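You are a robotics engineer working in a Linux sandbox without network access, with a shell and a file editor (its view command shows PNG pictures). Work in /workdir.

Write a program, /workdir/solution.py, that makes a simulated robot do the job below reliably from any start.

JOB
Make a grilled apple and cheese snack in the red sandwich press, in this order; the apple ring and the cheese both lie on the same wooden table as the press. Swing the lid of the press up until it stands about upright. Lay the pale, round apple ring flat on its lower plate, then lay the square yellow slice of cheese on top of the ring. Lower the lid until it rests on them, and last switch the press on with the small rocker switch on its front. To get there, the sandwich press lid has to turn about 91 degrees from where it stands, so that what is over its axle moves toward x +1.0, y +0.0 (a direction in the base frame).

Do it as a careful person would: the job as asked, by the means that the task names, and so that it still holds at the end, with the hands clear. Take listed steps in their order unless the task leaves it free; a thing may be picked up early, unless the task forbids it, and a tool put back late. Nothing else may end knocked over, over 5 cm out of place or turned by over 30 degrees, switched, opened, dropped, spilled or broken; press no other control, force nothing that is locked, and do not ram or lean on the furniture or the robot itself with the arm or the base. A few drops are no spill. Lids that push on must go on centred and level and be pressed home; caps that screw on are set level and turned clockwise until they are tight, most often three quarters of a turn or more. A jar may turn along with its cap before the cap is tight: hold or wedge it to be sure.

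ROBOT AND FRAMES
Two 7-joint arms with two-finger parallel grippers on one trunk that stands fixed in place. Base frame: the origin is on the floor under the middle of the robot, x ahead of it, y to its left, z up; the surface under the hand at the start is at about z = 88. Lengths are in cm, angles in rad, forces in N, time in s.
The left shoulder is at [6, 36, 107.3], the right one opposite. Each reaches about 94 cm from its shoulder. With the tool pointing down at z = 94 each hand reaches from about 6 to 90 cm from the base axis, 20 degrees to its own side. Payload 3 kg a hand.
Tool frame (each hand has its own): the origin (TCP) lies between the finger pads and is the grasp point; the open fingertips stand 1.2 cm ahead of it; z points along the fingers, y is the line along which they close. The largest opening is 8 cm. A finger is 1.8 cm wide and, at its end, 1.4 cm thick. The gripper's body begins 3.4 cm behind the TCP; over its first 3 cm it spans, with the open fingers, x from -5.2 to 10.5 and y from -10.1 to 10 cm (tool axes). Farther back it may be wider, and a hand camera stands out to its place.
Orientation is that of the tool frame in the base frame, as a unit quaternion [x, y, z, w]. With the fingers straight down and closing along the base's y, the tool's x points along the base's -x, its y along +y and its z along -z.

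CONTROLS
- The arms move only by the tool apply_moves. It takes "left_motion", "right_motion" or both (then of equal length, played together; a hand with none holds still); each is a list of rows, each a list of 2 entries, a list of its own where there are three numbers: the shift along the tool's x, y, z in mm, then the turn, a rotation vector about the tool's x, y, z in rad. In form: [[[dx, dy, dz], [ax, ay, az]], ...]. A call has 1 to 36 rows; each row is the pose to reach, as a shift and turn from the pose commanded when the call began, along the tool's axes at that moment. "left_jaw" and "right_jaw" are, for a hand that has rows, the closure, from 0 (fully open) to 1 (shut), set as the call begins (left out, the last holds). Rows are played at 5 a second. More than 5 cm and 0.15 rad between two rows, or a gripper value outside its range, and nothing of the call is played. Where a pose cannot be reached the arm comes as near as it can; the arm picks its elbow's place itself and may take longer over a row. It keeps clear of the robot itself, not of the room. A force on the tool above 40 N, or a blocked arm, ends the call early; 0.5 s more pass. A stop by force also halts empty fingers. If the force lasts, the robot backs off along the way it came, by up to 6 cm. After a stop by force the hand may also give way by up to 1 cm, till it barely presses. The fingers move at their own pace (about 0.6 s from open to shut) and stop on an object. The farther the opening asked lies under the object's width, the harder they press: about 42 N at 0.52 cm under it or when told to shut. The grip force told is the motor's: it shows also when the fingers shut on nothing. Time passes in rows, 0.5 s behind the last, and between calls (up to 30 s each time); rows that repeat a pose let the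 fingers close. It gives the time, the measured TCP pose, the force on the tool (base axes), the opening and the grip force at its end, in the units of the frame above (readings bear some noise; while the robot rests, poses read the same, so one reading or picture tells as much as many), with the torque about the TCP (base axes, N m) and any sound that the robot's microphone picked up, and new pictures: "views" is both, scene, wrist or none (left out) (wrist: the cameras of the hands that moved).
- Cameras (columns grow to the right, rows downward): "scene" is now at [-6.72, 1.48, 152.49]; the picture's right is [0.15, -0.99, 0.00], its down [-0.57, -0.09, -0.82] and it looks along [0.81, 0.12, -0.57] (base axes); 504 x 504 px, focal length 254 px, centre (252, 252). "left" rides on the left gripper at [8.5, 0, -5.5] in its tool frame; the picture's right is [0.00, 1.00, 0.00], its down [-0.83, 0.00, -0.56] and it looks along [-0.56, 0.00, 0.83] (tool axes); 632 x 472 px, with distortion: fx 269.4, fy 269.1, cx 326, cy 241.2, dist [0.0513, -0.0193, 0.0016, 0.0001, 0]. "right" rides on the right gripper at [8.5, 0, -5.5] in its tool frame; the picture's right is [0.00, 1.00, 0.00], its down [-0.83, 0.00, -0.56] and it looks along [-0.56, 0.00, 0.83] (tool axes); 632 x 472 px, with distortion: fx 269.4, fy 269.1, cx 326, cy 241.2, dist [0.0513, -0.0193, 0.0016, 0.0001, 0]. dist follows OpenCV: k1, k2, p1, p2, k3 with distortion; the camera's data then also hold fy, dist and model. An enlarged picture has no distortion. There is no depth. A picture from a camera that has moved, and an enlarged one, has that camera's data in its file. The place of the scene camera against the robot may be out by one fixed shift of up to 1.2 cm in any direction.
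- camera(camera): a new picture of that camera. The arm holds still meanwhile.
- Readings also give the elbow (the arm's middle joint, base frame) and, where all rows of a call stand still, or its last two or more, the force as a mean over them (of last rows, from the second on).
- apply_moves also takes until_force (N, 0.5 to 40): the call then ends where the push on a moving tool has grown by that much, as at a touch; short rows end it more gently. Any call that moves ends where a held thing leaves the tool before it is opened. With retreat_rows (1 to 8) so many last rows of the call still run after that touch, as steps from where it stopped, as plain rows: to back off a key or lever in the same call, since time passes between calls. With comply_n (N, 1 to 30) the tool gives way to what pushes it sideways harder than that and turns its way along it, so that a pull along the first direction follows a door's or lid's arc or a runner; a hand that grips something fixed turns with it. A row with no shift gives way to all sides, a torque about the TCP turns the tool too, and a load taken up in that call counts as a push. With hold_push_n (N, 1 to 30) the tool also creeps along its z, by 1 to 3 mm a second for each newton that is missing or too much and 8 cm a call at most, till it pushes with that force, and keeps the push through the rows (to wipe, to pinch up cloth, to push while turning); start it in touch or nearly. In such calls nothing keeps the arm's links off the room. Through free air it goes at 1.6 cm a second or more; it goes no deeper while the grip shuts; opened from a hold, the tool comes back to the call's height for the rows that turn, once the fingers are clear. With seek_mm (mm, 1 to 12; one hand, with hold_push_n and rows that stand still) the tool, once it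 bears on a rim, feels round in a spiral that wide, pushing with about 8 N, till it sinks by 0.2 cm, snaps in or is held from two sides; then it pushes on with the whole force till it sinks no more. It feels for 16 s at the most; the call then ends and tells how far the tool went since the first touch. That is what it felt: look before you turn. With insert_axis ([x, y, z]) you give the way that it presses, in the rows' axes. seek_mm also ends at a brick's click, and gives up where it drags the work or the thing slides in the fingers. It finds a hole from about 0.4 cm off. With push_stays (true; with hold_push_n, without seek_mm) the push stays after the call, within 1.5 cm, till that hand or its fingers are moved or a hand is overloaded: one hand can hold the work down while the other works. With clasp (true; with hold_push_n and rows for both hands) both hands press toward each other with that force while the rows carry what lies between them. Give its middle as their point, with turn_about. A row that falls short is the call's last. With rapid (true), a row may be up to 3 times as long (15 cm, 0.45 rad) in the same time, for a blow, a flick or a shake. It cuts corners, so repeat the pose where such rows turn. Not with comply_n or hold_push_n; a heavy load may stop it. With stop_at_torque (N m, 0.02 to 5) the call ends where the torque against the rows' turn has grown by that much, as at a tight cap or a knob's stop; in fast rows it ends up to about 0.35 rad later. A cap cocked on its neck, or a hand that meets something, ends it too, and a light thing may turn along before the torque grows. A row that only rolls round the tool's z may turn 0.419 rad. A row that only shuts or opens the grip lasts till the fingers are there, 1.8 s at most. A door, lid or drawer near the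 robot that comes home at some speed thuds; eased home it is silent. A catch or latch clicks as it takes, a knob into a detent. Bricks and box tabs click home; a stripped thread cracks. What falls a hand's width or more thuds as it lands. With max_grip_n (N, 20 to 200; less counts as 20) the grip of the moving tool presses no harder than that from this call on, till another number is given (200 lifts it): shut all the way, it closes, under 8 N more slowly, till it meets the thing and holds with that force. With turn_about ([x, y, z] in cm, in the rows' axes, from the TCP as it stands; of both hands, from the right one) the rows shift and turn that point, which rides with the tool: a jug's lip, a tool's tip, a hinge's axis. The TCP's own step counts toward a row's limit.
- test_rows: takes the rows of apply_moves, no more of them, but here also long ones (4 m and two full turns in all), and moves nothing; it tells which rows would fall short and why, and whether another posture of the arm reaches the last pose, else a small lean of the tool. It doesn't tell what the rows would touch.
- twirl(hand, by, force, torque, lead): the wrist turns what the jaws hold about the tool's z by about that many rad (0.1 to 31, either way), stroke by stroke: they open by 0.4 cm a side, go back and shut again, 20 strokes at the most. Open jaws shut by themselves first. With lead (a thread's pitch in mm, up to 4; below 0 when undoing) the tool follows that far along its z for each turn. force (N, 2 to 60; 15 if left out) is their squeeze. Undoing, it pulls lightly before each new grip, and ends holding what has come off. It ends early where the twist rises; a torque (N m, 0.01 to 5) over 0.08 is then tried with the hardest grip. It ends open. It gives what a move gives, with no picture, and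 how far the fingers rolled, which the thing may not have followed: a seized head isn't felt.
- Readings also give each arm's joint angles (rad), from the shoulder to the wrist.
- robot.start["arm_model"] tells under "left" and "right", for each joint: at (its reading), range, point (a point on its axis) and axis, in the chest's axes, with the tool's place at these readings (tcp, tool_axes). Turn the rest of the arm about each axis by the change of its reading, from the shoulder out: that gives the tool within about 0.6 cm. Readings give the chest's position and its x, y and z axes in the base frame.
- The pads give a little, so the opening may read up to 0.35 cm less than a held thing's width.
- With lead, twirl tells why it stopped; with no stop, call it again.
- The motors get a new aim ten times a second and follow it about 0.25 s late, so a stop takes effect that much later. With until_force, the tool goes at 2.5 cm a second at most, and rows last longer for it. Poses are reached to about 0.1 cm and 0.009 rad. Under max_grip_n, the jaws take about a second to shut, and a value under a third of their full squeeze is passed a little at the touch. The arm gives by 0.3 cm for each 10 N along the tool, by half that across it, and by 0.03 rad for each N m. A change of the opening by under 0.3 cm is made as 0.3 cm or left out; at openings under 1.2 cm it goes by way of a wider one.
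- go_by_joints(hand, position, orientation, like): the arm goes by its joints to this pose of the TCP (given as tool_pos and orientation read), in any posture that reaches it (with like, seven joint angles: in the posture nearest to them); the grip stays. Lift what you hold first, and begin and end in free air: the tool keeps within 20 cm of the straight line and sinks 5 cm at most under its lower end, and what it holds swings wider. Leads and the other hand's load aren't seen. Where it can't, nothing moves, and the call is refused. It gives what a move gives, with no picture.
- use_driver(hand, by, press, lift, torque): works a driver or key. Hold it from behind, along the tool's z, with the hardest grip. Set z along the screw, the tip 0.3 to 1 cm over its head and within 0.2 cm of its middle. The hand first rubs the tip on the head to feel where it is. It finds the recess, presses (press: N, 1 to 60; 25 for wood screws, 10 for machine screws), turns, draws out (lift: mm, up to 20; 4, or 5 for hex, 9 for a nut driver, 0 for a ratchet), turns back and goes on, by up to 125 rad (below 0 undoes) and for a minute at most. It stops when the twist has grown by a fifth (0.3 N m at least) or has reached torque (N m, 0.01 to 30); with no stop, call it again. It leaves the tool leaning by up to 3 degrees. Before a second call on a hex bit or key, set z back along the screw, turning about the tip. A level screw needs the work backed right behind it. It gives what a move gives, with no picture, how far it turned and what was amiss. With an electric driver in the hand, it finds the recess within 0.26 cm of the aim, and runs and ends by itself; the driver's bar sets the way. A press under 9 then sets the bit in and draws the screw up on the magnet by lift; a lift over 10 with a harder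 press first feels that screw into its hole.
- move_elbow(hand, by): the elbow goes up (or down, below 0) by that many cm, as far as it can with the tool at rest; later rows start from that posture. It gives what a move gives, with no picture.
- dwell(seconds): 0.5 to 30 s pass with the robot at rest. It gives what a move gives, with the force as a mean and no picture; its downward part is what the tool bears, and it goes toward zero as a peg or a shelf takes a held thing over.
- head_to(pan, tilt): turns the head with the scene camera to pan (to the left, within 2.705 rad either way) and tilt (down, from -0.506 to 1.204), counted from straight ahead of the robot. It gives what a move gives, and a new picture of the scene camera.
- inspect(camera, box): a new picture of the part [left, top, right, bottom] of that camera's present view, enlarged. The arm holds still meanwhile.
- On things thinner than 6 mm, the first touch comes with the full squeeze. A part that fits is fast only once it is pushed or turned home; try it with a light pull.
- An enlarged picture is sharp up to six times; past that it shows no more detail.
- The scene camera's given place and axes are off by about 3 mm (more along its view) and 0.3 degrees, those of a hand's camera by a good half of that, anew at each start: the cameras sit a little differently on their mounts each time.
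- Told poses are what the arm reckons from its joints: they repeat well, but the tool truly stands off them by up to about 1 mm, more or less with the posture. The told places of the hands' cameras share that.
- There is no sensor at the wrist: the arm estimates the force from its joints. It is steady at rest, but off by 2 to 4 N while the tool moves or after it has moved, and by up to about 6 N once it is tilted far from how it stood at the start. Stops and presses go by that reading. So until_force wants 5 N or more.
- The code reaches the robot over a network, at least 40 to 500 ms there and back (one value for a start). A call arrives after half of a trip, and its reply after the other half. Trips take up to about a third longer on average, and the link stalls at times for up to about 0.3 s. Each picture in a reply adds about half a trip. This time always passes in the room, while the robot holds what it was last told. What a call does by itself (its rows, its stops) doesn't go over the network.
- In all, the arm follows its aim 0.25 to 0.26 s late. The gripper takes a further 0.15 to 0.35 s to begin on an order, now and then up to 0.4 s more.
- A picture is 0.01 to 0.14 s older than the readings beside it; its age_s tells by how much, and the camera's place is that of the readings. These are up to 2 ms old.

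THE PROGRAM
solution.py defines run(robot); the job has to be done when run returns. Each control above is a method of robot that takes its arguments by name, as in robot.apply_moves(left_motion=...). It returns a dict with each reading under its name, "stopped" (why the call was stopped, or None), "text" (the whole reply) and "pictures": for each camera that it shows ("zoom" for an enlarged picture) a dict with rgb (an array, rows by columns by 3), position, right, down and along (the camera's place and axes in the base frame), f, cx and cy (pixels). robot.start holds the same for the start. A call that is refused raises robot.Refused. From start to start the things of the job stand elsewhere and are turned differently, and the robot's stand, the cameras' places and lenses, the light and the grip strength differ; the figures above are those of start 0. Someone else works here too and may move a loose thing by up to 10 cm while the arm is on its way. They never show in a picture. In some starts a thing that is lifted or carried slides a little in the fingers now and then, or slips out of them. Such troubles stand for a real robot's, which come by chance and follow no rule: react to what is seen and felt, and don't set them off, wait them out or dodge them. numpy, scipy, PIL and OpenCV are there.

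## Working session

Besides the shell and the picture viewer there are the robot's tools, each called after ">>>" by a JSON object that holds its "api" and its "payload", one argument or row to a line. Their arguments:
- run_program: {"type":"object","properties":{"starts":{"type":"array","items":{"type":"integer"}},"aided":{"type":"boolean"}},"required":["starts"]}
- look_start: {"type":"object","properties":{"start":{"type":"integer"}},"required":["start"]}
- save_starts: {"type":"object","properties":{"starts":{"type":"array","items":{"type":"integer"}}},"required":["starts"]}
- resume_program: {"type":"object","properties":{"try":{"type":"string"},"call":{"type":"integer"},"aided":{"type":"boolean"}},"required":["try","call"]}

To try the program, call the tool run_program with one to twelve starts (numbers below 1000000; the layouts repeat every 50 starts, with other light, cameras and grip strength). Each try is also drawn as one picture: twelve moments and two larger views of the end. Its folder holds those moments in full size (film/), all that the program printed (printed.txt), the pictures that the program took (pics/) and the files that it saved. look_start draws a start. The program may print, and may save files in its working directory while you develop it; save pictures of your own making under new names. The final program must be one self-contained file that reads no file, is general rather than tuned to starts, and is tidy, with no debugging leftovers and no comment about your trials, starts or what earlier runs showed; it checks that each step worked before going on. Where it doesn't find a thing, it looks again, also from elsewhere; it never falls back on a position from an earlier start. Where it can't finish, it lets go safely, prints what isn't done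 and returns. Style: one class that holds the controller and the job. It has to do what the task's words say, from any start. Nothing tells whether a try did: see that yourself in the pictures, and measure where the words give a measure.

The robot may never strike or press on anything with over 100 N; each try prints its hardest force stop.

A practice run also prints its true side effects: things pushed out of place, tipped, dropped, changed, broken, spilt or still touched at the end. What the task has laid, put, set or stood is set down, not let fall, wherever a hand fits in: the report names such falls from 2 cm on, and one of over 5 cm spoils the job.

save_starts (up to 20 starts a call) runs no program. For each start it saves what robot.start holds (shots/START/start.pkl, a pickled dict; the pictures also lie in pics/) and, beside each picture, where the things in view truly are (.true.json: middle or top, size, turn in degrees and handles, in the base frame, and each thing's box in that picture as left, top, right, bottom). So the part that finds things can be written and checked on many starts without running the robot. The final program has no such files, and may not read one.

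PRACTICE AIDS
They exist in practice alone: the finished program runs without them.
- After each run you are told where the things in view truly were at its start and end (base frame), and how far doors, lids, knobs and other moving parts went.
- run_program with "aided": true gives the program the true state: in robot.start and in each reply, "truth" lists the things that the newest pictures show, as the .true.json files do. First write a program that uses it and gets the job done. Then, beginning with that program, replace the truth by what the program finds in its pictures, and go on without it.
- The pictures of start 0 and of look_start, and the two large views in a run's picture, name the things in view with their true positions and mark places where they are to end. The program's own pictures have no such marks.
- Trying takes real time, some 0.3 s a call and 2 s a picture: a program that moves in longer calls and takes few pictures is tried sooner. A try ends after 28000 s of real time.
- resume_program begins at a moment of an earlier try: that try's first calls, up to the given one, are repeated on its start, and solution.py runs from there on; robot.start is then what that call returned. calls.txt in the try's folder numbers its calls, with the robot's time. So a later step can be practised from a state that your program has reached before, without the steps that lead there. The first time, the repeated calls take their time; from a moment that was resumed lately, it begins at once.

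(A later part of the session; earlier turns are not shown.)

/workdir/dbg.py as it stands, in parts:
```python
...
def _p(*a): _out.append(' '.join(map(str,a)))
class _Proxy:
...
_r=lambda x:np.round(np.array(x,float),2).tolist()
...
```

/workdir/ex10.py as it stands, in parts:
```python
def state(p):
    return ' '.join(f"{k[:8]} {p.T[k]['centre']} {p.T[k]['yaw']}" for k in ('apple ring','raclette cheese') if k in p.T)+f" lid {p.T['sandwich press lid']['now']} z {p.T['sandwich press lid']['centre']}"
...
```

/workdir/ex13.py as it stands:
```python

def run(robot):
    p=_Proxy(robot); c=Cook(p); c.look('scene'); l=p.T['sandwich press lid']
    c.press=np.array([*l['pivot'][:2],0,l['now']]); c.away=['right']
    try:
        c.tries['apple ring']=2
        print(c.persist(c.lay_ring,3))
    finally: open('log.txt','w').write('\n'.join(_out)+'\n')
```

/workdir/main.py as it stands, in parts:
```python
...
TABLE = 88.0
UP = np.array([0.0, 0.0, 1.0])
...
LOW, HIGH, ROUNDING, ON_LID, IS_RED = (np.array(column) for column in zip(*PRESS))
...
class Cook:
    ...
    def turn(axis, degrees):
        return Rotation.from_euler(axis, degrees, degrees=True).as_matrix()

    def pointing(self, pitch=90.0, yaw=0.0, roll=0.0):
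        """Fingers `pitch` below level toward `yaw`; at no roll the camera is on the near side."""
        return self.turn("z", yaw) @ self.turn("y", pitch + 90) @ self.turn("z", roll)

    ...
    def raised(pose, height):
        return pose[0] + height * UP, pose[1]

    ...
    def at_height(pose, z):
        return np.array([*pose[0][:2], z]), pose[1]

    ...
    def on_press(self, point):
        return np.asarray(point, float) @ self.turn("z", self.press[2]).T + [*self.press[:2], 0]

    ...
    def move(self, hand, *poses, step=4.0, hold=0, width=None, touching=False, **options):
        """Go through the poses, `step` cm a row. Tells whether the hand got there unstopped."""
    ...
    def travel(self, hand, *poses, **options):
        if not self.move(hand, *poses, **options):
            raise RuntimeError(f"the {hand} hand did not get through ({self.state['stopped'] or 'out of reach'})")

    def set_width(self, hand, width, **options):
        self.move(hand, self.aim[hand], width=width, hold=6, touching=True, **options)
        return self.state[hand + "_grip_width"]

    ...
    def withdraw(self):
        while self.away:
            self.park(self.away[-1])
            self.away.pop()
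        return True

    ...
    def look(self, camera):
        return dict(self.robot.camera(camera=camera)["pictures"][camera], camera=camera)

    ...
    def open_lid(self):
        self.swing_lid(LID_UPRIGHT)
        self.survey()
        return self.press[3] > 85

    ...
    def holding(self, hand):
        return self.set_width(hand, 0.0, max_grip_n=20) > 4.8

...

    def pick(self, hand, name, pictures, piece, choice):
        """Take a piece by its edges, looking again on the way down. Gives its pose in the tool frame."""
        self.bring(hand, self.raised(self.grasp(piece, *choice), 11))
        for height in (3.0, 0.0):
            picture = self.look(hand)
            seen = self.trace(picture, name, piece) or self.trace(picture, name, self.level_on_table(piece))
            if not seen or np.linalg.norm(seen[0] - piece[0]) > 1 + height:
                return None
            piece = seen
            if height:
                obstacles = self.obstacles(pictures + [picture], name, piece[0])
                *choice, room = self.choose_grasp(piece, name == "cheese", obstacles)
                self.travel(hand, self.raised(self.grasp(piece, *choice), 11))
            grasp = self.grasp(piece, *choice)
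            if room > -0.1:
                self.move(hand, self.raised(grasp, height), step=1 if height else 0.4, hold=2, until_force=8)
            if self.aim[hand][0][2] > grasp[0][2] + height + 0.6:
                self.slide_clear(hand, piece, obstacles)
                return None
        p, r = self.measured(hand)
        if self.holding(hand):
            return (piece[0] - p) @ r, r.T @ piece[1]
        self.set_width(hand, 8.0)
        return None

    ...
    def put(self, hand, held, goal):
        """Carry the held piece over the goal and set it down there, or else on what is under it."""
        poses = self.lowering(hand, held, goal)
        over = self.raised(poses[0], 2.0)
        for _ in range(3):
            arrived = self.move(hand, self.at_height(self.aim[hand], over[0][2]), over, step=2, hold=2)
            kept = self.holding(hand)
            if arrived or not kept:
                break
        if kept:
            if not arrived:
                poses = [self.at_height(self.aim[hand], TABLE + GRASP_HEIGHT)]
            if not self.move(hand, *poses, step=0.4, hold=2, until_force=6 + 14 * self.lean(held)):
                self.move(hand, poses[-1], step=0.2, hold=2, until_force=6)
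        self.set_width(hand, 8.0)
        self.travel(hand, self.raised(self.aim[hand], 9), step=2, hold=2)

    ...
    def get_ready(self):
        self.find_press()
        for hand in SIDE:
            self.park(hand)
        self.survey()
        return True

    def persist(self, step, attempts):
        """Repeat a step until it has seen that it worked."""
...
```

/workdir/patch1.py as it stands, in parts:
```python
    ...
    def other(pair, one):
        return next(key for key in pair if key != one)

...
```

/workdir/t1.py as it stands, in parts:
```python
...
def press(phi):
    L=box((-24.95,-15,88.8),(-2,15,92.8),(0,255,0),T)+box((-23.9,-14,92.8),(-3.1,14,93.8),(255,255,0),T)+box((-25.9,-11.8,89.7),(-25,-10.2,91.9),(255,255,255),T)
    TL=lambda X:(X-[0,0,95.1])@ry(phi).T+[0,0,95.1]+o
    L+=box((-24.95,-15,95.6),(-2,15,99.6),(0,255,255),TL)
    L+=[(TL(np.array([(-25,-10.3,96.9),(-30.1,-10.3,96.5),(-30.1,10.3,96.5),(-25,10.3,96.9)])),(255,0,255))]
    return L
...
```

```bash
cd /workdir; cat runs/035_start3/log.txt | cut -c1-260; cat runs/035_start3/calls.txt | sed -n 40,75p
```

```text
#2 t=90 r n=16 [33.9, -35.84, 129.94] F[0.5, 1.9, -0.6] w=7.99 g=0.0 q=[0.8, -1.1, -0.4, 2.3, -0.2, 1.7, -0.6] e=[-9, -56, 129]  
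#3 t=90 reset r [0.8, -1.1, -0.4, 2.3, -0.2, 1.7, -0.6]  
   > fit_press True ['l', 'r'] [79.63, -5.12, -0.56, 100.46] err [0.23, -0.12, -0.56, 0.46] q 0.0 (0.7s)
#7 t=96 r n=16 [47.54, 5.29, 112.11] F[0.7, 2.8, -0.2] w=7.99 g=0.1 q=[0.7, 0.1, 0.0, 1.8, -0.0, 1.2, 0.8] e=[14, -28, 138]  
#8 t=97 r n=3 [47.61, 5.21, 111.97] F[0.3, 1.7, -0.3] w=7.99 g=0.1 q=[0.7, 0.1, 0.0, 1.8, -0.0, 1.2, 0.8] e=[14, -28, 138]  
#9 t=98 r n=3 [47.65, 5.23, 112.05] F[0.1, 2.0, -0.5] w=7.99 g=0.2 q=[0.7, 0.1, 0.0, 1.8, -0.0, 1.2, 0.8] e=[14, -28, 138]  
#11 t=101 r n=8 [47.59, -14.85, 111.99] F[0.5, 1.6, -0.5] w=7.99 g=0.0 q=[0.6, -0.3, -0.2, 2.2, -0.0, 1.2, 0.5] e=[6, -38, 140]  
#13 t=104 r n=13 [33.97, -35.91, 129.98] F[0.6, 1.8, -1.2] w=7.99 g=0.0 q=[0.8, -1.1, -0.4, 2.3, -0.2, 1.7, -0.7] e=[-9, -55, 129]  
#14 t=105 reset r [0.8, -1.1, -0.4, 2.3, -0.2, 1.7, -0.7]  
   > fit_piece apple ring share 0.0 [52.5, -6.1, 88.6] normal [0.23, -0.02, 0.97] true [53.0, -6.0, 88.3] (3.6s)
   > choose_grasp [0.0, 0.0] room 0.25 n=1837 (0.0s)
#15 t=112 r n=13 [52.35, -6.02, 109.96] F[0.7, 2.4, 0.1] w=7.99 g=0.1 q=[0.7, -0.0, -0.1, 2.0, 0.0, 1.2, 0.6] e=[13, -32, 139]  
#16 t=117 r n=12 [52.55, -6.05, 100.4] F[-0.7, 1.3, 0.8] w=7.99 g=0.0 q=[0.7, 0.1, -0.1, 2.1, 0.0, 0.9, 0.6] e=[15, -30, 138]  
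   > trace apple ring right [52.53, -6.1, 88.3] moved [0.1, 0.0] yaw 161 err [-0.4, -0.1, 0.3] tyaw 106.0 (0.0s)
   > choose_grasp [0.0, 0.0] room 0.25 n=1831 (0.0s)
#18 t=119 r n=1 [52.59, -6.15, 100.33] F[-1.2, 1.4, 1.2] w=7.99 g=0.1 q=[0.7, 0.1, -0.1, 2.1, 0.0, 0.9, 0.6] e=[15, -30, 138]  
#19 t=123 r n=10 [52.59, -6.07, 92.43] F[-0.4, 2.2, 0.1] w=7.99 g=0.0 q=[0.7, 0.2, -0.2, 2.2, 0.1, 0.7, 0.5] e=[18, -27, 136]  
   > trace apple ring right NONE at [52.53, -6.1, 88.3] err [-0.4, -0.1, 0.3] tyaw 106.0 (0.0s)
   > trace apple ring right [53.13, -6.1, 88.0] moved [0.6, 0.0] yaw 161 err [0.13, -0.1, 0.0] tyaw 106.0 (0.0s)
#21 t=126 r n=10 [53.19, -6.06, 89.32] F[0.8, 1.2, 1.1] w=7.99 g=0.0 q=[0.7, 0.3, -0.2, 2.2, 0.1, 0.7, 0.5] e=[20, -26, 135]  
#22 t=129 r n=7 [53.17, -6.06, 89.32] F[0.6, 1.0, 0.4] w=5.75 g=18.1 q=[0.7, 0.3, -0.2, 2.2, 0.1, 0.7, 0.5] e=[20, -26, 135]  
#23 t=131 r n=13 [58.0, -5.56, 96.69] F[-0.6, 2.9, -7.4] w=5.59 g=18.1 q=[0.7, 0.3, -0.1, 2.0, 0.1, 0.9, 0.2] e=[20, -27, 135] STOP stopped in row 9 (right hand): the force on the tool passed its limit at 40 N (the readings are from after the stop); the comman
#24 t=134 r n=7 [57.93, -5.57, 96.52] F[-2.0, 2.0, -8.6] w=5.59 g=18.3 q=[0.7, 0.3, -0.1, 2.0, 0.1, 0.9, 0.2] e=[20, -27, 135]  
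#25 t=135 r n=8 [59.28, -5.33, 96.82] F[-3.0, 0.8, -8.5] w=5.57 g=18.0 q=[0.6, 0.3, -0.1, 1.9, 0.1, 1.0, 0.1] e=[21, -26, 135] STOP stopped in row 4 (right hand): the force on the tool passed its limit at 40 N (the readings are from after the stop); the comman
#26 t=137 r n=7 [59.28, -5.3, 97.01] F[-2.0, 1.4, -5.8] w=5.59 g=18.3 q=[0.6, 0.3, -0.1, 1.9, 0.1, 1.0, 0.1] e=[21, -26, 135]  
#27 t=138 r n=7 [59.28, -5.24, 97.42] F[-4.2, 0.8, -0.1] w=5.59 g=18.8 q=[0.6, 0.3, -0.1, 1.9, 0.1, 1.0, 0.1] e=[21, -26, 134] STOP stopped in row 3 (right hand): the force on the tool passed its limit at 40 N (the readings are from after the stop); the comman
#28 t=140 r n=7 [59.3, -5.24, 97.45] F[-3.7, 0.9, -1.1] w=5.59 g=19.5 q=[0.6, 0.3, -0.1, 1.9, 0.1, 1.0, 0.1] e=[21, -26, 134]  
#29 t=142 r n=23 [59.37, -5.27, 97.39] F[-2.0, 0.7, 0.1] w=5.61 g=19.1 q=[0.6, 0.3, -0.1, 1.9, 0.1, 1.0, 0.1] e=[21, -26, 134] STOP stopped in row 3 (right hand): the force on the tool changed by as much as was asked; the commanded pose now lies on the row's l
#30 t=143 r n=36 [59.38, -5.23, 97.31] F[-0.7, 2.4, 0.3] w=5.59 g=18.4 q=[0.6, 0.3, -0.1, 1.9, 0.1, 1.0, 0.1] e=[21, -26, 134] STOP stopped in row 4 (right hand): the force on the tool changed by as much as was asked; the commanded pose now lies on the row's l
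#31 t=146 r n=7 [59.38, -5.23, 97.36] F[0.2, 2.5, 0.4] w=7.99 g=0.0 q=[0.6, 0.3, -0.1, 1.9, 0.1, 1.0, 0.1] e=[21, -26, 134]  
#32 t=148 r n=7 [59.34, -5.28, 106.22] F[-0.9, 0.2, -0.8] w=7.99 g=0.0 q=[0.6, 0.2, -0.1, 1.8, 0.1, 1.2, 0.1] e=[19, -28, 136]  
   > trace apple ring right NONE at [66.13, -4.99, 93.8] err [9.83, 1.11, 5.8] tyaw 130.0 (0.0s)
#34 t=152 r n=15 [34.17, -36.11, 129.92] F[1.2, -0.3, -1.4] w=7.99 g=0.1 q=[0.6, -1.0, -0.4, 2.3, -0.2, 1.6, -0.8] e=[-11, -52, 130]  
#35 t=153 reset r [0.8, -1.1, -0.5, 2.3, -0.2, 1.7, -0.7]  
   > fit_press False ['l', 'r'] [79.63, -5.12, -0.56, 100.46] err [-5.87, -1.52, -0.56, 0.46] q 0.0 (0.5s)
   > fit_press True ['l', 'r'] [85.76, -3.66, -0.4, 100.46] err [0.26, -0.06, -0.4, 0.46] q 0.0 (0.4s)
   > spot apple ring left r42 [56.56, -6.17, 88.0] err [0.26, -0.07, -0.0] dyaw -40 (0.2s)
   > spot apple ring right r42 [56.41, -5.95, 88.0] err [0.11, 0.15, -0.0] dyaw -40 (0.1s)
   > spot apple ring scene r42 [56.93, -5.8, 88.0] err [0.63, 0.3, -0.0] dyaw -40 (0.1s)
   > choose_grasp [0.0, 0.0] room 0.84 n=1444 (0.0s)
#39 t=159 r n=15 [56.44, -6.02, 109.98] F[0.4, -0.1, 0.4] w=7.99 g=0.1 q=[0.7, 0.1, -0.2, 1.9, 0.0, 1.2, 0.5] e=[15, -30, 138]  
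#40 t=164 r n=12 [56.58, -6.17, 100.41] F[0.8, 0.7, 0.7] w=7.99 g=0.1 q=[0.7, 0.2, -0.2, 2.0, 0.0, 0.9, 0.5] e=[18, -28, 137]  
   > trace apple ring right [56.21, -6.17, 88.0] moved [-0.35, 0.0] yaw 90 err [-0.09, -0.07, -0.0] tyaw 130.0 (0.0s)
   > choose_grasp [0.0, 0.0] room 0.84 n=1394 (0.0s)
#42 t=165 r n=1 [56.22, -6.18, 100.36] F[1.1, 0.4, -0.1] w=7.99 g=0.1 q=[0.7, 0.2, -0.2, 2.0, 0.0, 0.9, 0.5] e=[17, -28, 137]  
#43 t=169 r n=11 [56.19, -6.17, 92.31] F[-0.2, 0.0, 0.4] w=7.99 g=0.0 q=[0.7, 0.3, -0.2, 2.1, 0.1, 0.8, 0.5] e=[20, -26, 135]  
   > trace apple ring right [56.41, -6.17, 88.0] moved [0.2, 0.0] yaw 90 err [0.11, -0.07, -0.0] tyaw 130.0 (0.0s)
#45 t=172 r n=10 [56.32, -6.24, 89.35] F[0.2, 1.0, 1.2] w=7.99 g=0.1 q=[0.7, 0.4, -0.2, 2.1, 0.1, 0.7, 0.5] e=[21, -25, 134]  
#46 t=176 r n=7 [56.4, -6.17, 89.41] F[0.3, 0.5, -1.4] w=5.98 g=18.2 q=[0.7, 0.4, -0.2, 2.1, 0.1, 0.7, 0.5] e=[21, -25, 134]  
#47 t=179 r n=15 [72.29, -3.65, 97.24] F[0.6, 0.5, -0.4] w=5.98 g=18.8 q=[0.5, 0.7, -0.1, 1.3, 0.0, 1.1, -0.3] e=[30, -23, 126]  
#48 t=181 r n=7 [72.29, -3.65, 97.25] F[0.6, 0.5, -0.4] w=5.98 g=18.3 q=[0.5, 0.7, -0.1, 1.3, 0.0, 1.1, -0.3] e=[30, -23, 126]  
#49 t=184 r n=8 [72.28, -3.65, 95.24] F[0.7, 0.4, 1.2] w=5.98 g=18.4 q=[0.5, 0.7, -0.1, 1.3, 0.1, 1.1, -0.4] e=[30, -23, 126]  
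#50 t=186 r n=7 [72.28, -3.65, 95.25] F[0.6, 0.4, 1.3] w=7.98 g=0.1 q=[0.5, 0.7, -0.1, 1.3, 0.1, 1.1, -0.4] e=[30, -23, 126]  
#51 t=188 r n=7 [72.25, -3.62, 104.21] F[0.0, 0.7, 0.3] w=7.98 g=0.1 q=[0.5, 0.7, -0.1, 1.2, 0.0, 1.3, -0.3] e=[29, -24, 128]  
   > trace apple ring right [72.21, -3.72, 93.8] moved [-0.05, -0.15] yaw 45 err [0.01, -0.02, -0.0] tyaw 175.0 (0.0s)
40 80.6 s apply_moves
41 83.1 s apply_moves
42 85.2 s apply_moves
43 85.3 s camera
44 85.6 s camera
45 89.5 s apply_moves
46 90.5 s go_by_joints
47 90.6 s camera
48 90.8 s camera
49 91.1 s camera
50 95.7 s apply_moves
51 97.0 s apply_moves
52 98.3 s apply_moves
53 98.5 s camera
54 100.8 s apply_moves
55 101.2 s camera
56 104.5 s apply_moves
57 105.4 s go_by_joints
58 112.3 s apply_moves
59 117.2 s apply_moves
60 117.3 s camera
61 118.6 s apply_moves
62 122.9 s apply_moves
63 123.0 s camera
64 125.9 s apply_moves
65 128.7 s apply_moves
66 131.4 s apply_moves
67 133.5 s apply_moves
68 134.9 s apply_moves
69 136.9 s apply_moves
70 138.2 s apply_moves
71 140.3 s apply_moves
72 141.5 s apply_moves
73 142.9 s apply_moves
74 145.8 s apply_moves
75 147.9 s apply_moves
```

View /workdir/runs/035_start3/film.png

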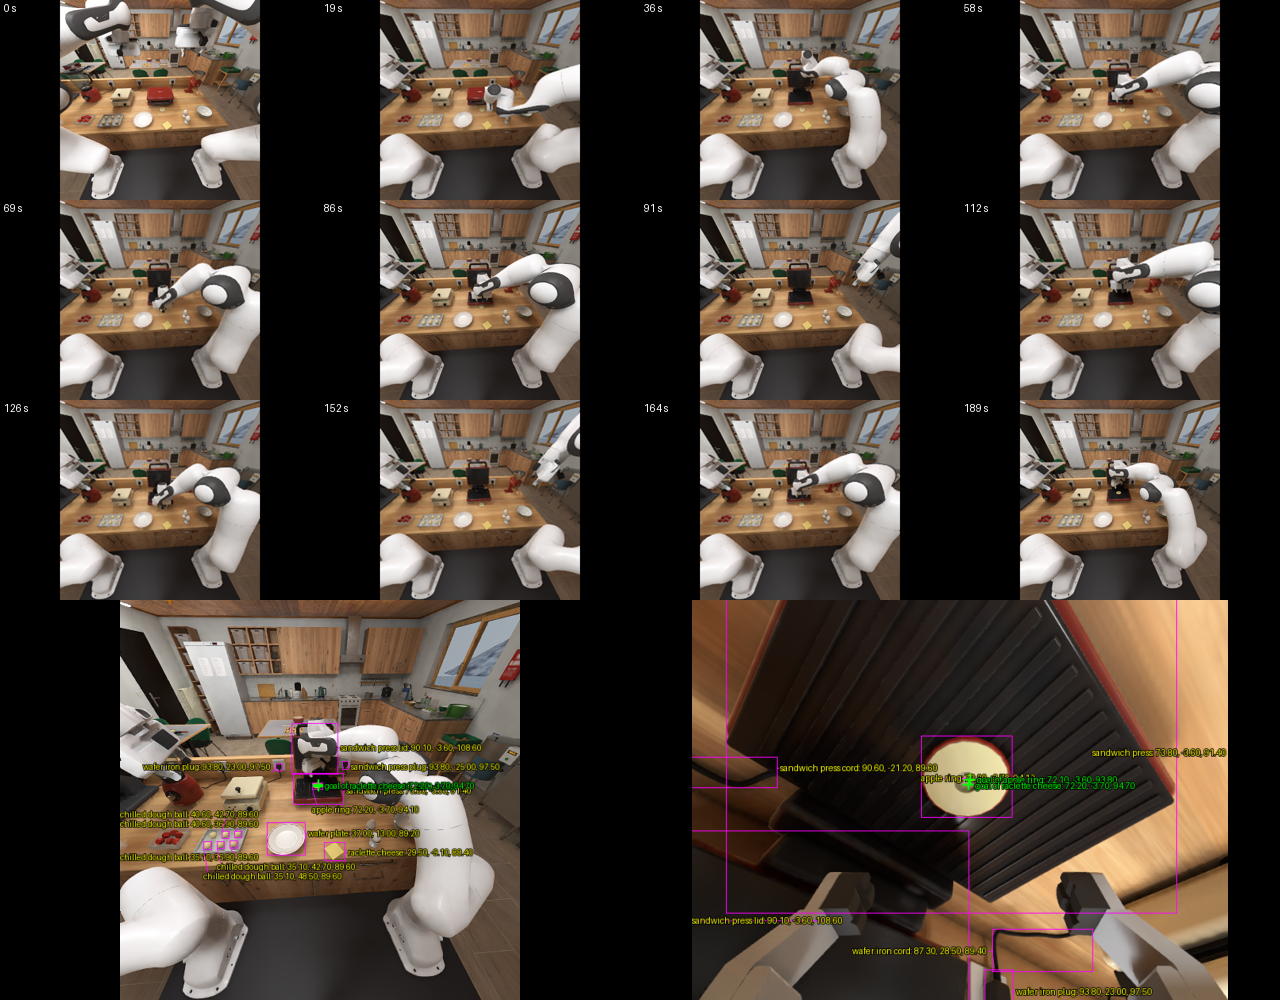

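```bash
cd /workdir; cat > patch12.py <<'EOF'
s=open('main.py').read()
old='''    def pick(self, hand, name, pictures, piece, choice):'''
new='''    def draw_out(self, hand, piece, square):
        """A held piece that reaches under the press would catch on it if it were lifted straight up."""
        (foot, rotation), (p, r) = piece, self.aim[hand]
        local = (foot - self.on_press([0, 0, 0])) @ self.turn("z", self.press[2])
        away = (foot - self.on_press(np.clip(local, LOW[0], HIGH[0]))) * [1, 1, 0]
        gap = max(np.linalg.norm(away), 0.1)
        reach = 3.7 * (np.abs(away @ rotation).sum() / gap if square else 1)
        if foot[2] < TABLE + 1 and gap < reach:
            self.move(hand, (p + away * (reach / gap - 1) + 0.1 * UP, r), step=0.5, until_force=10)

    def pick(self, hand, name, pictures, piece, choice):'''
assert old in s
s=s.replace(old,new)
old='''        if self.holding(hand):
            return (piece[0] - p) @ r'''
new='''        if self.holding(hand):
            self.draw_out(hand, piece, name == "cheese")
            return (piece[0] - p) @ r'''
assert old in s
s=s.replace(old,new)
old='''        over = self.raised(poses[0], 2.0)
        for _ in range(3):
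            arrived'''
new='''        for clearance in (2.0, 6.5, 6.5):    # after a stop, high enough for a piece that hangs on edge
            over = self.raised(poses[0], clearance)
            arrived'''
assert old in s
s=s.replace(old,new)
open('main.py','w').write(s)
EOF
python3 patch12.py; cat main.py dbg.py ex13.py > solution.py; sed -n '/    def put/,/    def lay(/p' main.py
```

```text
    def put(self, hand, held, goal):
        """Carry the held piece over the goal and set it down there, or else on what is under it."""
        poses = self.lowering(hand, held, goal)
        for clearance in (2.0, 6.5, 6.5):    # after a stop, high enough for a piece that hangs on edge
            over = self.raised(poses[0], clearance)
            arrived = self.move(hand, self.at_height(self.aim[hand], over[0][2]), over, step=2, hold=2)
            kept = self.holding(hand)
            if arrived or not kept:
                break
        if kept:
            if not arrived:
                poses = [self.at_height(self.aim[hand], TABLE + GRASP_HEIGHT)]
            if not self.move(hand, *poses, step=0.4, hold=2, until_force=6 + 14 * self.lean(held)):
                self.move(hand, poses[-1], step=0.2, hold=2, until_force=6)
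        self.set_width(hand, 8.0)
        self.travel(hand, self.raised(self.aim[hand], 9), step=2, hold=2)

    def lay(self, name, pictures, piece, goal, tolerance):
```

>>> {"api": "resume_program", "payload": {
  "try": "034_start3",
  "call": 43,
  "aided": true
}}

```text
start 3: the program ran to its end; ended at 180 s after 46 calls; force stops 0; side effects: none; picture: runs/036_start3/film.png
truly, at the start (base frame, cm): sandwich press lid middle [65.3, -5.0, 97.3], turned to -0.0 degrees (shut 0.0, open 100.0); apple ring middle [48.6, -6.3, 88.3], turned 103.0 degrees; raclette cheese middle [29.5, -9.1, 88.4], turned -59.0 degrees; sandwich press switch middle [53.9, -16.0, 90.8], turned to -7.0 degrees (shut -7.0, open 7.0)
truly, at the end (base frame, cm): sandwich press lid middle [83.9, -5.0, 108.6], turned to 100.0 degrees (shut 0.0, open 100.0); apple ring middle [66.2, -4.8, 94.1], turned 158.0 degrees; second sandwich press plate top [65.9, -5.0, 93.8], turned -90.0 degrees; raclette cheese middle [29.5, -9.1, 88.4], turned -59.0 degrees; sandwich press switch middle [53.9, -16.0, 90.8], turned to -7.0 degrees (shut -7.0, open 7.0); sandwich press middle [67.6, -5.0, 91.4], turned -90.0 degrees; sandwich press cord middle [87.3, -20.9, 89.4]; sandwich press plug middle [93.8, -25.0, 97.5], turned -90.0 degrees; white egg middle [39.0, -28.0, 94.2], turned -91.0 degrees; wafer plate middle [37.0, 13.0, 89.2], turned -90.0 degrees; egg cup middle [39.0, -28.0, 90.2], turned -90.0 degrees; wafer iron plug middle [93.8, 23.0, 97.5], turned -90.0 degrees; chilled dough ball middle [35.1, 36.9, 89.6], turned -91.0 degrees; chilled dough ball middle [40.6, 36.9, 89.6], turned -91.0 degrees; chilled dough ball middle [35.1, 42.7, 89.6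], turned -91.0 degrees; chilled dough ball middle [40.6, 42.7, 89.6], turned -91.0 degrees
truly, parts that move: sandwich press lid turns from 0 (shut) to 100 (open) degrees: -0 at the start, -0 to 100 on the way, 100 at the end; sandwich press switch turns from -7 (shut) to 7 (open) degrees: -7 at the start, -7 to -7 on the way, -7 at the end; top tin drawer slides from 0 (shut) to 410 (open) mm: 0 at the start, 0 to 0 on the way, 0 at the end; nut mill crank turns from 0 (shut) to 360 (open) degrees: 0 at the start, 0 to 0 on the way, 0 at the end; wafer iron dial turns from 0 (shut) to 60 (open) degrees: 0 at the start, 0 to 0 on the way, 0 at the end; wafer iron lid turns from 0 (shut) to 100 (open) degrees: -0 at the start, -0 to -0 on the way, -0 at the end
True
```

```bash
cd /workdir; sed -E 's/q=\[[^]]*\]//' runs/036_start3/log.txt | sed -n '10,70p' | cut -c1-200
```

```text
   > fit_piece apple ring share 0.0 [52.53, -6.08, 88.53] normal [0.23, -0.03, 0.97] true [53.0, -6.0, 88.3] (2.8s)
   > choose_grasp [-10.0, 0.0] room 0.25 n=1826 (0.0s)
#15 t=112 r n=14 [52.37, -5.94, 110.11] F[0.7, 1.2, -0.6] w=7.99 g=0.1  e=[13, -32, 139]  
#16 t=116 r n=12 [52.57, -6.02, 100.34] F[0.3, 1.0, 0.9] w=7.99 g=0.0  e=[15, -30, 138]  
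   > trace apple ring right [52.51, -6.02, 88.24] moved [0.05, 0.05] yaw -151 err [-0.42, -0.03, 0.23] tyaw 106.0 (0.0s)
   > choose_grasp [-10.0, 0.0] room 0.25 n=1824 (0.0s)
#18 t=118 r n=1 [52.57, -6.02, 100.34] F[0.3, 1.0, 0.9] w=7.99 g=0.1  e=[15, -30, 138]  
#19 t=122 r n=10 [52.54, -6.06, 92.36] F[1.3, 1.4, 2.2] w=7.99 g=0.0  e=[18, -27, 136]  
   > trace apple ring right NONE at [52.51, -6.02, 88.24] err [-0.42, -0.03, 0.23] tyaw 106.0 (0.0s)
   > trace apple ring right [53.11, -6.17, 88.0] moved [0.6, -0.15] yaw -151 err [0.11, -0.17, 0.0] tyaw 106.0 (0.0s)
#21 t=124 r n=10 [52.61, -6.0, 91.82] F[0.2, 2.5, 0.8] w=7.99 g=0.0  e=[18, -27, 136] STOP stopped in row 4 (right hand): the force on the tool changed by as much as was asked; the commanded pose now 
   > choose_slide [-5.0, 0.0, 0.0] 0 (0.4s)
#22 t=126 r n=5 [52.67, -6.07, 100.21] F[0.7, 0.8, -1.0] w=7.99 g=0.0  e=[15, -30, 138]  
#23 t=128 r n=5 [53.11, -6.11, 100.15] F[0.1, 0.3, -0.2] w=4.4 g=0.1  e=[16, -29, 138]  
#24 t=133 r n=11 [53.07, -6.17, 91.18] F[0.4, 0.3, 0.8] w=0.25 g=0.1  e=[19, -27, 136]  
#25 t=136 r n=14 [53.11, -6.18, 89.83] F[-0.6, 2.0, 2.4] w=0.25 g=0.0  e=[19, -26, 135] STOP stopped in row 13 (right hand): the force on the tool changed by as much as was asked; the commanded pose n
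#26 t=139 r n=13 [48.19, -6.17, 89.82] F[2.9, 0.8, 4.3] w=0.25 g=0.0  e=[17, -28, 137]  
#27 t=141 r n=5 [48.14, -6.21, 98.63] F[-1.1, 1.5, -1.4] w=0.25 g=0.1  e=[13, -31, 139]  
   > slide_clear done (0.5s)
#28 t=144 r n=15 [33.94, -36.08, 129.9] F[1.6, 2.1, -1.6] w=7.97 g=0.0  e=[-9, -56, 128]  
#29 t=145 reset r [0.8, -1.1, -0.4, 2.3, -0.2, 1.7, -0.7]  
   > fit_press True ['l', 'r'] [79.63, -5.09, -0.46, 100.12] err [0.23, -0.09, -0.46, 0.12] q 0.0 (0.6s)
   > spot apple ring left r42 [48.62, -6.22, 88.0] err [0.12, -0.22, -0.0] dyaw -16 (0.1s)
   > spot apple ring right r42 [48.55, -5.85, 88.0] err [0.05, 0.15, -0.0] dyaw -16 (0.1s)
   > spot apple ring scene r42 [48.77, -5.77, 88.0] err [0.27, 0.23, -0.0] dyaw -16 (0.1s)
   > choose_grasp [0.0, 0.0] room 1.50 n=1477 (0.0s)
#33 t=150 r n=13 [48.56, -6.08, 110.2] F[0.2, 1.2, 0.7] w=7.97 g=0.0  e=[10, -33, 140]  
#34 t=156 r n=12 [48.63, -6.23, 100.33] F[0.7, 2.0, 1.3] w=7.97 g=0.0  e=[13, -31, 139]  
   > trace apple ring right [48.37, -6.12, 88.0] moved [-0.25, 0.1] yaw 90 err [-0.13, -0.12, -0.0] tyaw 106.0 (0.0s)
   > choose_grasp [0.0, 0.0] room 1.50 n=1481 (0.0s)
#36 t=157 r n=1 [48.36, -6.05, 100.34] F[1.2, 0.4, 0.2] w=7.97 g=0.0  e=[13, -31, 139]  
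#37 t=161 r n=10 [48.38, -6.12, 92.33] F[-0.1, 1.2, 1.7] w=7.97 g=0.1  e=[16, -29, 138]  
   > trace apple ring right [48.67, -6.07, 88.0] moved [0.3, 0.05] yaw 90 err [0.17, -0.07, -0.0] tyaw 106.0 (0.0s)
#39 t=164 r n=10 [48.66, -6.12, 89.42] F[-1.0, 1.0, 0.9] w=7.97 g=0.0  e=[17, -27, 137]  
#40 t=167 r n=7 [48.66, -6.12, 89.42] F[-1.0, 1.0, 0.8] w=5.59 g=18.9  e=[17, -27, 137]  
#41 t=171 r n=15 [66.2, -4.96, 97.2] F[-0.1, 0.5, 0.4] w=5.59 g=18.4  e=[25, -25, 131]  
#42 t=173 r n=7 [66.19, -4.96, 97.19] F[-0.1, 0.5, 0.5] w=5.59 g=18.3  e=[25, -25, 131]  
#43 t=175 r n=7 [66.12, -5.0, 95.28] F[0.7, 0.8, 0.6] w=5.59 g=17.7  e=[26, -25, 131]  
#44 t=178 r n=7 [66.12, -5.0, 95.28] F[0.7, 0.8, 0.7] w=7.99 g=0.0  e=[26, -25, 131]  
#45 t=180 r n=7 [66.12, -5.05, 104.3] F[0.8, 0.4, -1.5] w=7.99 g=0.1  e=[24, -26, 133]  
   > trace apple ring right [66.28, -4.88, 93.8] moved [0.15, 0.1] yaw 45 err [0.08, -0.08, -0.0] tyaw 158.0 (0.0s)
```

```bash
cd /workdir; cat > ex14.py <<'EOF'

# ---- harness: pieces tucked under the press's front
KEY={'apple ring':'apple ring','cheese':'raclette cheese'}
_do=Cook.draw_out
def _d(c,hand,piece,square):
    a=c.aim[hand][0].copy(); _do(c,hand,piece,square); _p('DRAW',_r(c.aim[hand][0]-a))
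Cook.draw_out=_d
_put=Cook.put
def run(robot):
    p=_Proxy(robot); c=Cook(p)
    rng=np.random.default_rng(int(1000*robot.start['left_tool_pos'][0])+11)
    left={'apple ring':2,'cheese':2}
    def put(self,hand,held,goal):
        name='apple ring' if self.stack is None else 'cheese'
        if not left[name]: return _put(self,hand,held,goal)
        l=p.T['sandwich press lid']; px,py=l['pivot'][:2]; z=goal[2]+3.4
        over=(np.array([*goal[:2],z]),self.pointing())
        ok=self.move(hand,self.at_height(self.aim[hand],z),over,step=2,hold=2)
        _p('CARRIED',name,ok,self.state[hand+'_grip_width'],'press',l['pivot'][:2])
        if self.holding(hand):
            left[name]-=1
            yaw=rng.uniform(-6,6) if name=='apple ring' else rng.uniform(-28,28)*(rng.random()<.6)
            gap=6.7*abs(np.sin(np.radians(yaw)))+1.3+rng.uniform(0,1.0)
            f=self.pointing(yaw=yaw); other=p.T['raclette cheese']['centre']
            ys=sorted(py+rng.uniform(-5,9,6),key=lambda y:-min(9,abs(y-other[1]))) if name=='apple ring' else [py+rng.uniform(-5,9)]
            a=np.array([px-24.85-6,ys[0],z]); b=np.array([px-24.85-gap,ys[0],TABLE+1.42])
            self.move(hand,(a,f),step=2,hold=2)
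            self.move(hand,self.at_height((a,f),b[2]),step=.6,hold=1,until_force=6)
            self.move(hand,(b,f),step=.4,hold=1,until_force=6)
            _p('TUCKED',name,'yaw %.0f gap %.1f'%(yaw,gap))
        self.set_width(hand,8.0)
        self.travel(hand,self.raised(self.aim[hand],9),step=2,hold=2)
    Cook.put=put
    try:
        c.get_ready(); c.open_lid()
        for st in (c.lay_ring,c.lay_cheese):
            if not c.persist(st,10): print('FAILED',st.__name__); break
        c.withdraw(); c.look('scene')
    finally: pickle.dump(p.log,open('log.pkl','wb')); open('log.txt','w').write('\n'.join(_out)+'\n')
EOF
cat main.py dbg.py ex14.py > solution.py; python3 -c "import ast;ast.parse(open('solution.py').read())"
```

```text
(no output)
```

>>> {"api": "run_program", "payload": {
  "starts": [3,37,44,21,29,12],
  "aided": true
}}

```text
start 3: the program ran to its end; ended at 382 s after 182 calls; force stops 0; side effects: none; picture: runs/037_start3/film.png
truly, at the start (base frame, cm): sandwich press lid middle [65.3, -5.0, 97.3], turned to -0.0 degrees (shut 0.0, open 100.0); apple ring middle [48.6, -6.3, 88.3], turned 103.0 degrees; raclette cheese middle [29.5, -9.1, 88.4], turned -59.0 degrees; sandwich press switch middle [53.9, -16.0, 90.8], turned to -7.0 degrees (shut -7.0, open 7.0)
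truly, at the end (base frame, cm): sandwich press lid middle [83.9, -5.0, 108.6], turned to 100.0 degrees (shut 0.0, open 100.0); apple ring middle [66.0, -5.1, 94.1], turned 154.0 degrees; second sandwich press plate top [65.8, -5.2, 93.8], turned -90.0 degrees; raclette cheese middle [66.5, -4.6, 94.9], turned -45.0 degrees; sandwich press switch middle [53.9, -16.3, 90.8], turned to -7.0 degrees (shut -7.0, open 7.0); white egg middle [32.0, -28.0, 94.2], turned -91.0 degrees; white egg middle [39.0, -28.0, 94.2], turned -91.0 degrees; chilled dough ball middle [35.1, 36.9, 89.6], turned -91.0 degrees; nut mill crank middle [61.6, -47.0, 102.5], turned to 0.0 degrees (shut 0.0, open 360.0); chilled dough ball middle [35.1, 42.7, 89.6], turned -91.0 degrees; chilled dough ball middle [40.6, 36.9, 89.6], turned -91.0 degrees; egg cup middle [32.0, -28.0, 90.2], turned -90.0 degrees; chilled dough ball middle [40.6, 42.7, 89.6], turned -91.0 degrees; egg cup middle [39.0, -28.0, 90.2], turned -90.0 degrees; baking bowl middle [40.0, -47.0, 91.0], turned 144.0 degrees; chilled dough ball middle [35.1, 48.5, 89.6], turned -91.0 degrees
truly, parts that move: sandwich press lid turns from 0 (shut) to 100 (open) degrees: -0 at the start, -0 to 100 on the way, 100 at the end; sandwich press switch turns from -7 (shut) to 7 (open) degrees: -7 at the start, -7 to -7 on the way, -7 at the end; wafer iron dial turns from 0 (shut) to 60 (open) degrees: 0 at the start, 0 to 0 on the way, 0 at the end; nut mill crank turns from 0 (shut) to 360 (open) degrees: 0 at the start, 0 to 0 on the way, 0 at the end; top tin drawer slides from 0 (shut) to 410 (open) mm: 0 at the start, 0 to 0 on the way, 0 at the end; wafer iron lid turns from 0 (shut) to 100 (open) degrees: -0 at the start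, -0 to -0 on the way, -0 at the end

start 37: the program ran to its end; ended at 629 s after 288 calls; force stops 0; side effects: none; picture: runs/037_start37/film.png
truly, at the start (base frame, cm): sandwich press lid middle [70.3, 5.0, 97.3], turned to -0.0 degrees (shut 0.0, open 100.0); apple ring middle [49.1, 7.7, 88.3], turned -24.0 degrees; raclette cheese middle [34.4, 5.2, 88.4], turned 162.0 degrees; sandwich press switch middle [58.9, -6.0, 90.8], turned to -7.0 degrees (shut -7.0, open 7.0)
truly, at the end (base frame, cm): sandwich press lid middle [88.9, 5.0, 108.6], turned to 100.0 degrees (shut 0.0, open 100.0); apple ring middle [70.9, 5.2, 94.1], turned -50.0 degrees; second sandwich press plate top [70.9, 5.0, 93.8], turned -90.0 degrees; raclette cheese middle [58.8, 3.1, 88.4], turned 178.0 degrees; sandwich press switch middle [58.9, -6.0, 90.8], turned to -7.0 degrees (shut -7.0, open 7.0); white egg middle [37.0, -18.0, 94.2], turned -91.0 degrees; baking bowl middle [45.0, -37.0, 91.0], turned 144.0 degrees; white egg middle [44.0, -18.0, 94.2], turned -91.0 degrees; chilled dough ball middle [40.1, 46.9, 89.6], turned -91.0 degrees; nut mill crank middle [66.6, -37.0, 102.5], turned to 0.0 degrees (shut 0.0, open 360.0); chilled dough ball middle [45.6, 46.9, 89.6], turned -91.0 degrees; wafer plate middle [42.0, 23.0, 89.2], turned -90.0 degrees; chilled dough ball middle [40.1, 52.7, 89.6], turned -91.0 degrees; egg cup middle [37.0, -18.0, 90.2], turned -90.0 degrees
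truly, parts that move: sandwich press lid turns from 0 (shut) to 100 (open) degrees: -0 at the start, -0 to 100 on the way, 100 at the end; sandwich press switch turns from -7 (shut) to 7 (open) degrees: -7 at the start, -7 to -7 on the way, -7 at the end; nut mill crank turns from 0 (shut) to 360 (open) degrees: 0 at the start, 0 to 0 on the way, 0 at the end; wafer iron dial turns from 0 (shut) to 60 (open) degrees: 0 at the start, 0 to 0 on the way, 0 at the end; top tin drawer slides from 0 (shut) to 410 (open) mm: 0 at the start, 0 to 0 on the way, 0 at the end; wafer iron lid turns from 0 (shut) to 100 (open) degrees: -0 at the start, -0 to -0 on the way, -0 at the end
FAILED lay_cheese

start 44: the program ran to its end; ended at 432 s after 211 calls; force stops 1, the hardest at 40 N; side effects: none; picture: runs/037_start44/film.png
truly, at the start (base frame, cm): sandwich press lid middle [60.3, 5.0, 97.3], turned to -0.0 degrees (shut 0.0, open 100.0); apple ring middle [39.2, -6.5, 88.3], turned -117.0 degrees; raclette cheese middle [25.7, 5.4, 88.4], turned -138.0 degrees; sandwich press switch middle [48.9, -6.0, 90.8], turned to -7.0 degrees (shut -7.0, open 7.0)
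truly, at the end (base frame, cm): sandwich press lid middle [78.9, 5.0, 108.6], turned to 100.0 degrees (shut 0.0, open 100.0); apple ring middle [61.2, 5.5, 94.1], turned 172.0 degrees; second sandwich press plate top [60.9, 5.0, 93.8], turned -90.0 degrees; raclette cheese middle [61.2, 5.3, 94.9], turned 136.0 degrees; sandwich press switch middle [48.9, -6.0, 90.8], turned to -7.0 degrees (shut -7.0, open 7.0); nut mill crank middle [56.6, -37.0, 102.5], turned to 0.0 degrees (shut 0.0, open 360.0); baking bowl middle [35.0, -37.0, 91.0], turned 144.0 degrees; white egg middle [34.0, -18.0, 94.2], turned -91.0 degrees; white egg middle [27.0, -18.0, 94.2], turned -91.0 degrees; wafer iron dial middle [49.8, 44.5, 92.2], turned to 0.0 degrees (shut 0.0, open 60.0); chilled dough ball middle [35.6, 46.9, 89.6], turned -91.0 degrees; chilled dough ball middle [30.1, 46.9, 89.6], turned -91.0 degrees; wafer plate middle [32.0, 23.0, 89.2], turned -90.0 degrees; chilled dough ball middle [35.6, 52.7, 89.6], turned -91.0 degrees; chilled dough ball middle [30.1, 52.7, 89.6], turned -91.0 degrees; wafer iron lid middle [62.1, 49.0, 98.5], turned to -0.0 degrees (shut 0.0, open 100.0)
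truly, parts that move: sandwich press lid turns from 0 (shut) to 100 (open) degrees: -0 at the start, -0 to 100 on the way, 100 at the end; sandwich press switch turns from -7 (shut) to 7 (open) degrees: -7 at the start, -7 to -7 on the way, -7 at the end; wafer iron dial turns from 0 (shut) to 60 (open) degrees: 0 at the start, 0 to 0 on the way, 0 at the end; wafer iron lid turns from 0 (shut) to 100 (open) degrees: -0 at the start, -0 to -0 on the way, -0 at the end; nut mill crank turns from 0 (shut) to 360 (open) degrees: 0 at the start, 0 to 0 on the way, 0 at the end; top tin drawer slides from 0 (shut) to 410 (open) mm: 0 at the start, 0 to 0 on the way, 0 at the end; middle tin drawer slides from 0 (shut) to 410 (open) mm: 0 at the start, 0 to 0 on the way, 0 at the end

start 21: the program ran to its end; ended at 931 s after 420 calls; force stops 0; side effects: none; picture: runs/037_start21/film.png
truly, at the start (base frame, cm): sandwich press lid middle [70.3, 0.0, 97.3], turned to -0.0 degrees (shut 0.0, open 100.0); apple ring middle [48.5, -8.2, 88.3], turned -121.0 degrees; raclette cheese middle [35.1, -2.6, 88.4], turned 77.0 degrees; sandwich press switch middle [58.9, -11.0, 90.8], turned to -7.0 degrees (shut -7.0, open 7.0)
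truly, at the end (base frame, cm): sandwich press lid middle [88.9, 0.0, 108.6], turned to 100.0 degrees (shut 0.0, open 100.0); apple ring middle [67.0, 6.9, 94.1], turned -21.0 degrees; second sandwich press plate top [70.9, 0.0, 93.8], turned -90.0 degrees; raclette cheese middle [64.5, 22.1, 88.4], turned -24.0 degrees; sandwich press switch middle [58.9, -11.0, 90.8], turned to -7.0 degrees (shut -7.0, open 7.0); white egg middle [37.0, -23.0, 94.2], turned -91.0 degrees; white egg middle [44.0, -23.0, 94.2], turned -91.0 degrees; chilled dough ball middle [40.1, 41.9, 89.6], turned -91.0 degrees; baking bowl middle [45.0, -42.0, 91.0], turned 144.0 degrees; chilled dough ball middle [45.6, 41.9, 89.6], turned -91.0 degrees; chilled dough ball middle [40.1, 47.7, 89.6], turned -91.0 degrees; egg cup middle [37.0, -23.0, 90.2], turned -90.0 degrees; nut mill crank middle [66.6, -42.0, 102.5], turned to 0.0 degrees (shut 0.0, open 360.0); chilled dough ball middle [45.6, 47.7, 89.6], turned -91.0 degrees; egg cup middle [44.0, -23.0, 90.2], turned -90.0 degrees; dough tray middle [43.0, 48.0, 89.0], turned -90.0 degrees
truly, parts that move: sandwich press lid turns from 0 (shut) to 100 (open) degrees: -0 at the start, -0 to 100 on the way, 100 at the end; sandwich press switch turns from -7 (shut) to 7 (open) degrees: -7 at the start, -7 to -7 on the way, -7 at the end; nut mill crank turns from 0 (shut) to 360 (open) degrees: 0 at the start, 0 to 0 on the way, 0 at the end; wafer iron dial turns from 0 (shut) to 60 (open) degrees: 0 at the start, 0 to 0 on the way, 0 at the end; top tin drawer slides from 0 (shut) to 410 (open) mm: 0 at the start, 0 to 0 on the way, 0 at the end; wafer iron lid turns from 0 (shut) to 100 (open) degrees: -0 at the start, -0 to -0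 on the way, -0 at the end; middle tin drawer slides from 0 (shut) to 410 (open) mm: 0 at the start, 0 to 0 on the way, 0 at the end
FAILED lay_cheese

start 29: the program ran to its end; ended at 828 s after 329 calls; force stops 0; side effects: none; picture: runs/037_start29/film.png
truly, at the start (base frame, cm): sandwich press lid middle [70.3, 0.0, 97.3], turned to -0.0 degrees (shut 0.0, open 100.0); apple ring middle [53.3, -5.9, 88.3], turned -168.0 degrees; raclette cheese middle [42.1, -15.5, 88.4], turned -89.0 degrees
truly, at the end (base frame, cm): sandwich press lid middle [88.9, 0.0, 108.6], turned to 100.0 degrees (shut 0.0, open 100.0); apple ring middle [71.3, -0.2, 94.1], turned -110.0 degrees; second sandwich press plate top [70.9, 0.0, 93.8], turned -90.0 degrees; raclette cheese middle [59.8, 5.0, 88.4], turned 0.0 degrees; sandwich press switch middle [58.9, -11.0, 90.8], turned to -7.0 degrees (shut -7.0, open 7.0); white egg middle [37.0, -23.0, 94.2], turned -91.0 degrees; white egg middle [44.0, -23.0, 94.2], turned -91.0 degrees; chilled dough ball middle [40.1, 41.9, 89.6], turned -91.0 degrees; baking bowl middle [45.0, -42.0, 91.0], turned 144.0 degrees; egg cup middle [37.0, -23.0, 90.2], turned -90.0 degrees; chilled dough ball middle [45.6, 41.9, 89.6], turned -91.0 degrees; chilled dough ball middle [40.1, 47.7, 89.6], turned -91.0 degrees; nut mill crank middle [66.6, -42.0, 102.5], turned to 0.0 degrees (shut 0.0, open 360.0); egg cup middle [44.0, -23.0, 90.2], turned -90.0 degrees; chilled dough ball middle [45.6, 47.7, 89.6], turned -91.0 degrees; dough tray middle [43.0, 48.0, 89.0], turned -90.0 degrees
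truly, parts that move: sandwich press lid turns from 0 (shut) to 100 (open) degrees: -0 at the start, -0 to 100 on the way, 100 at the end; nut mill crank turns from 0 (shut) to 360 (open) degrees: 0 at the start, 0 to 0 on the way, 0 at the end; sandwich press switch turns from -7 (shut) to 7 (open) degrees: -7 at the start, -7 to -7 on the way, -7 at the end; wafer iron dial turns from 0 (shut) to 60 (open) degrees: 0 at the start, 0 to 0 on the way, 0 at the end; top tin drawer slides from 0 (shut) to 410 (open) mm: 0 at the start, 0 to 0 on the way, 0 at the end; wafer iron lid turns from 0 (shut) to 100 (open) degrees: -0 at the start, -0 to -0 on the way, -0 at the end; middle tin drawer slides from 0 (shut) to 410 (open) mm: 0 at the start, 0 to 0 on the way, 0 at the end
FAILED lay_cheese

start 12: the program ran to its end; ended at 588 s after 279 calls; force stops 0; side effects: none; picture: runs/037_start12/film.png
truly, at the start (base frame, cm): sandwich press lid middle [70.3, 5.0, 97.3], turned to -0.0 degrees (shut 0.0, open 100.0); apple ring middle [34.6, -8.5, 88.3], turned 44.0 degrees; raclette cheese middle [51.4, -1.4, 88.4], turned -65.0 degrees; sandwich press switch middle [58.9, -6.0, 90.8], turned to -7.0 degrees (shut -7.0, open 7.0)
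truly, at the end (base frame, cm): sandwich press lid middle [88.9, 5.0, 108.6], turned to 100.0 degrees (shut 0.0, open 100.0); apple ring middle [71.0, 4.9, 94.1], turned -19.0 degrees; second sandwich press plate top [70.9, 5.0, 93.8], turned -90.0 degrees; raclette cheese middle [71.0, 4.9, 94.9], turned -135.0 degrees; sandwich press switch middle [58.9, -6.0, 90.8], turned to -7.0 degrees (shut -7.0, open 7.0); white egg middle [37.0, -18.0, 94.2], turned -91.0 degrees; baking bowl middle [45.0, -37.0, 91.0], turned 144.0 degrees; white egg middle [44.0, -18.0, 94.2], turned -91.0 degrees; chilled dough ball middle [40.1, 46.9, 89.6], turned -91.0 degrees; nut mill crank middle [66.6, -37.0, 102.5], turned to 0.0 degrees (shut 0.0, open 360.0); chilled dough ball middle [45.6, 46.9, 89.6], turned -91.0 degrees; wafer plate middle [42.0, 23.0, 89.2], turned -90.0 degrees; chilled dough ball middle [40.1, 52.7, 89.6], turned -91.0 degrees; egg cup middle [37.0, -18.0, 90.2], turned -90.0 degrees
truly, parts that move: sandwich press lid turns from 0 (shut) to 100 (open) degrees: -0 at the start, -0 to 100 on the way, 100 at the end; sandwich press switch turns from -7 (shut) to 7 (open) degrees: -7 at the start, -7 to -7 on the way, -7 at the end; nut mill crank turns from 0 (shut) to 360 (open) degrees: 0 at the start, 0 to 0 on the way, 0 at the end; wafer iron dial turns from 0 (shut) to 60 (open) degrees: 0 at the start, 0 to 0 on the way, 0 at the end; top tin drawer slides from 0 (shut) to 410 (open) mm: 0 at the start, 0 to 0 on the way, 0 at the end; wafer iron lid turns from 0 (shut) to 100 (open) degrees: -0 at the start, -0 to -0 on the way, -0 at the end; middle tin drawer slides from 0 (shut) to 410 (open) mm: 0 at the start, 0 to 0 on the way, 0 at the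 end
```

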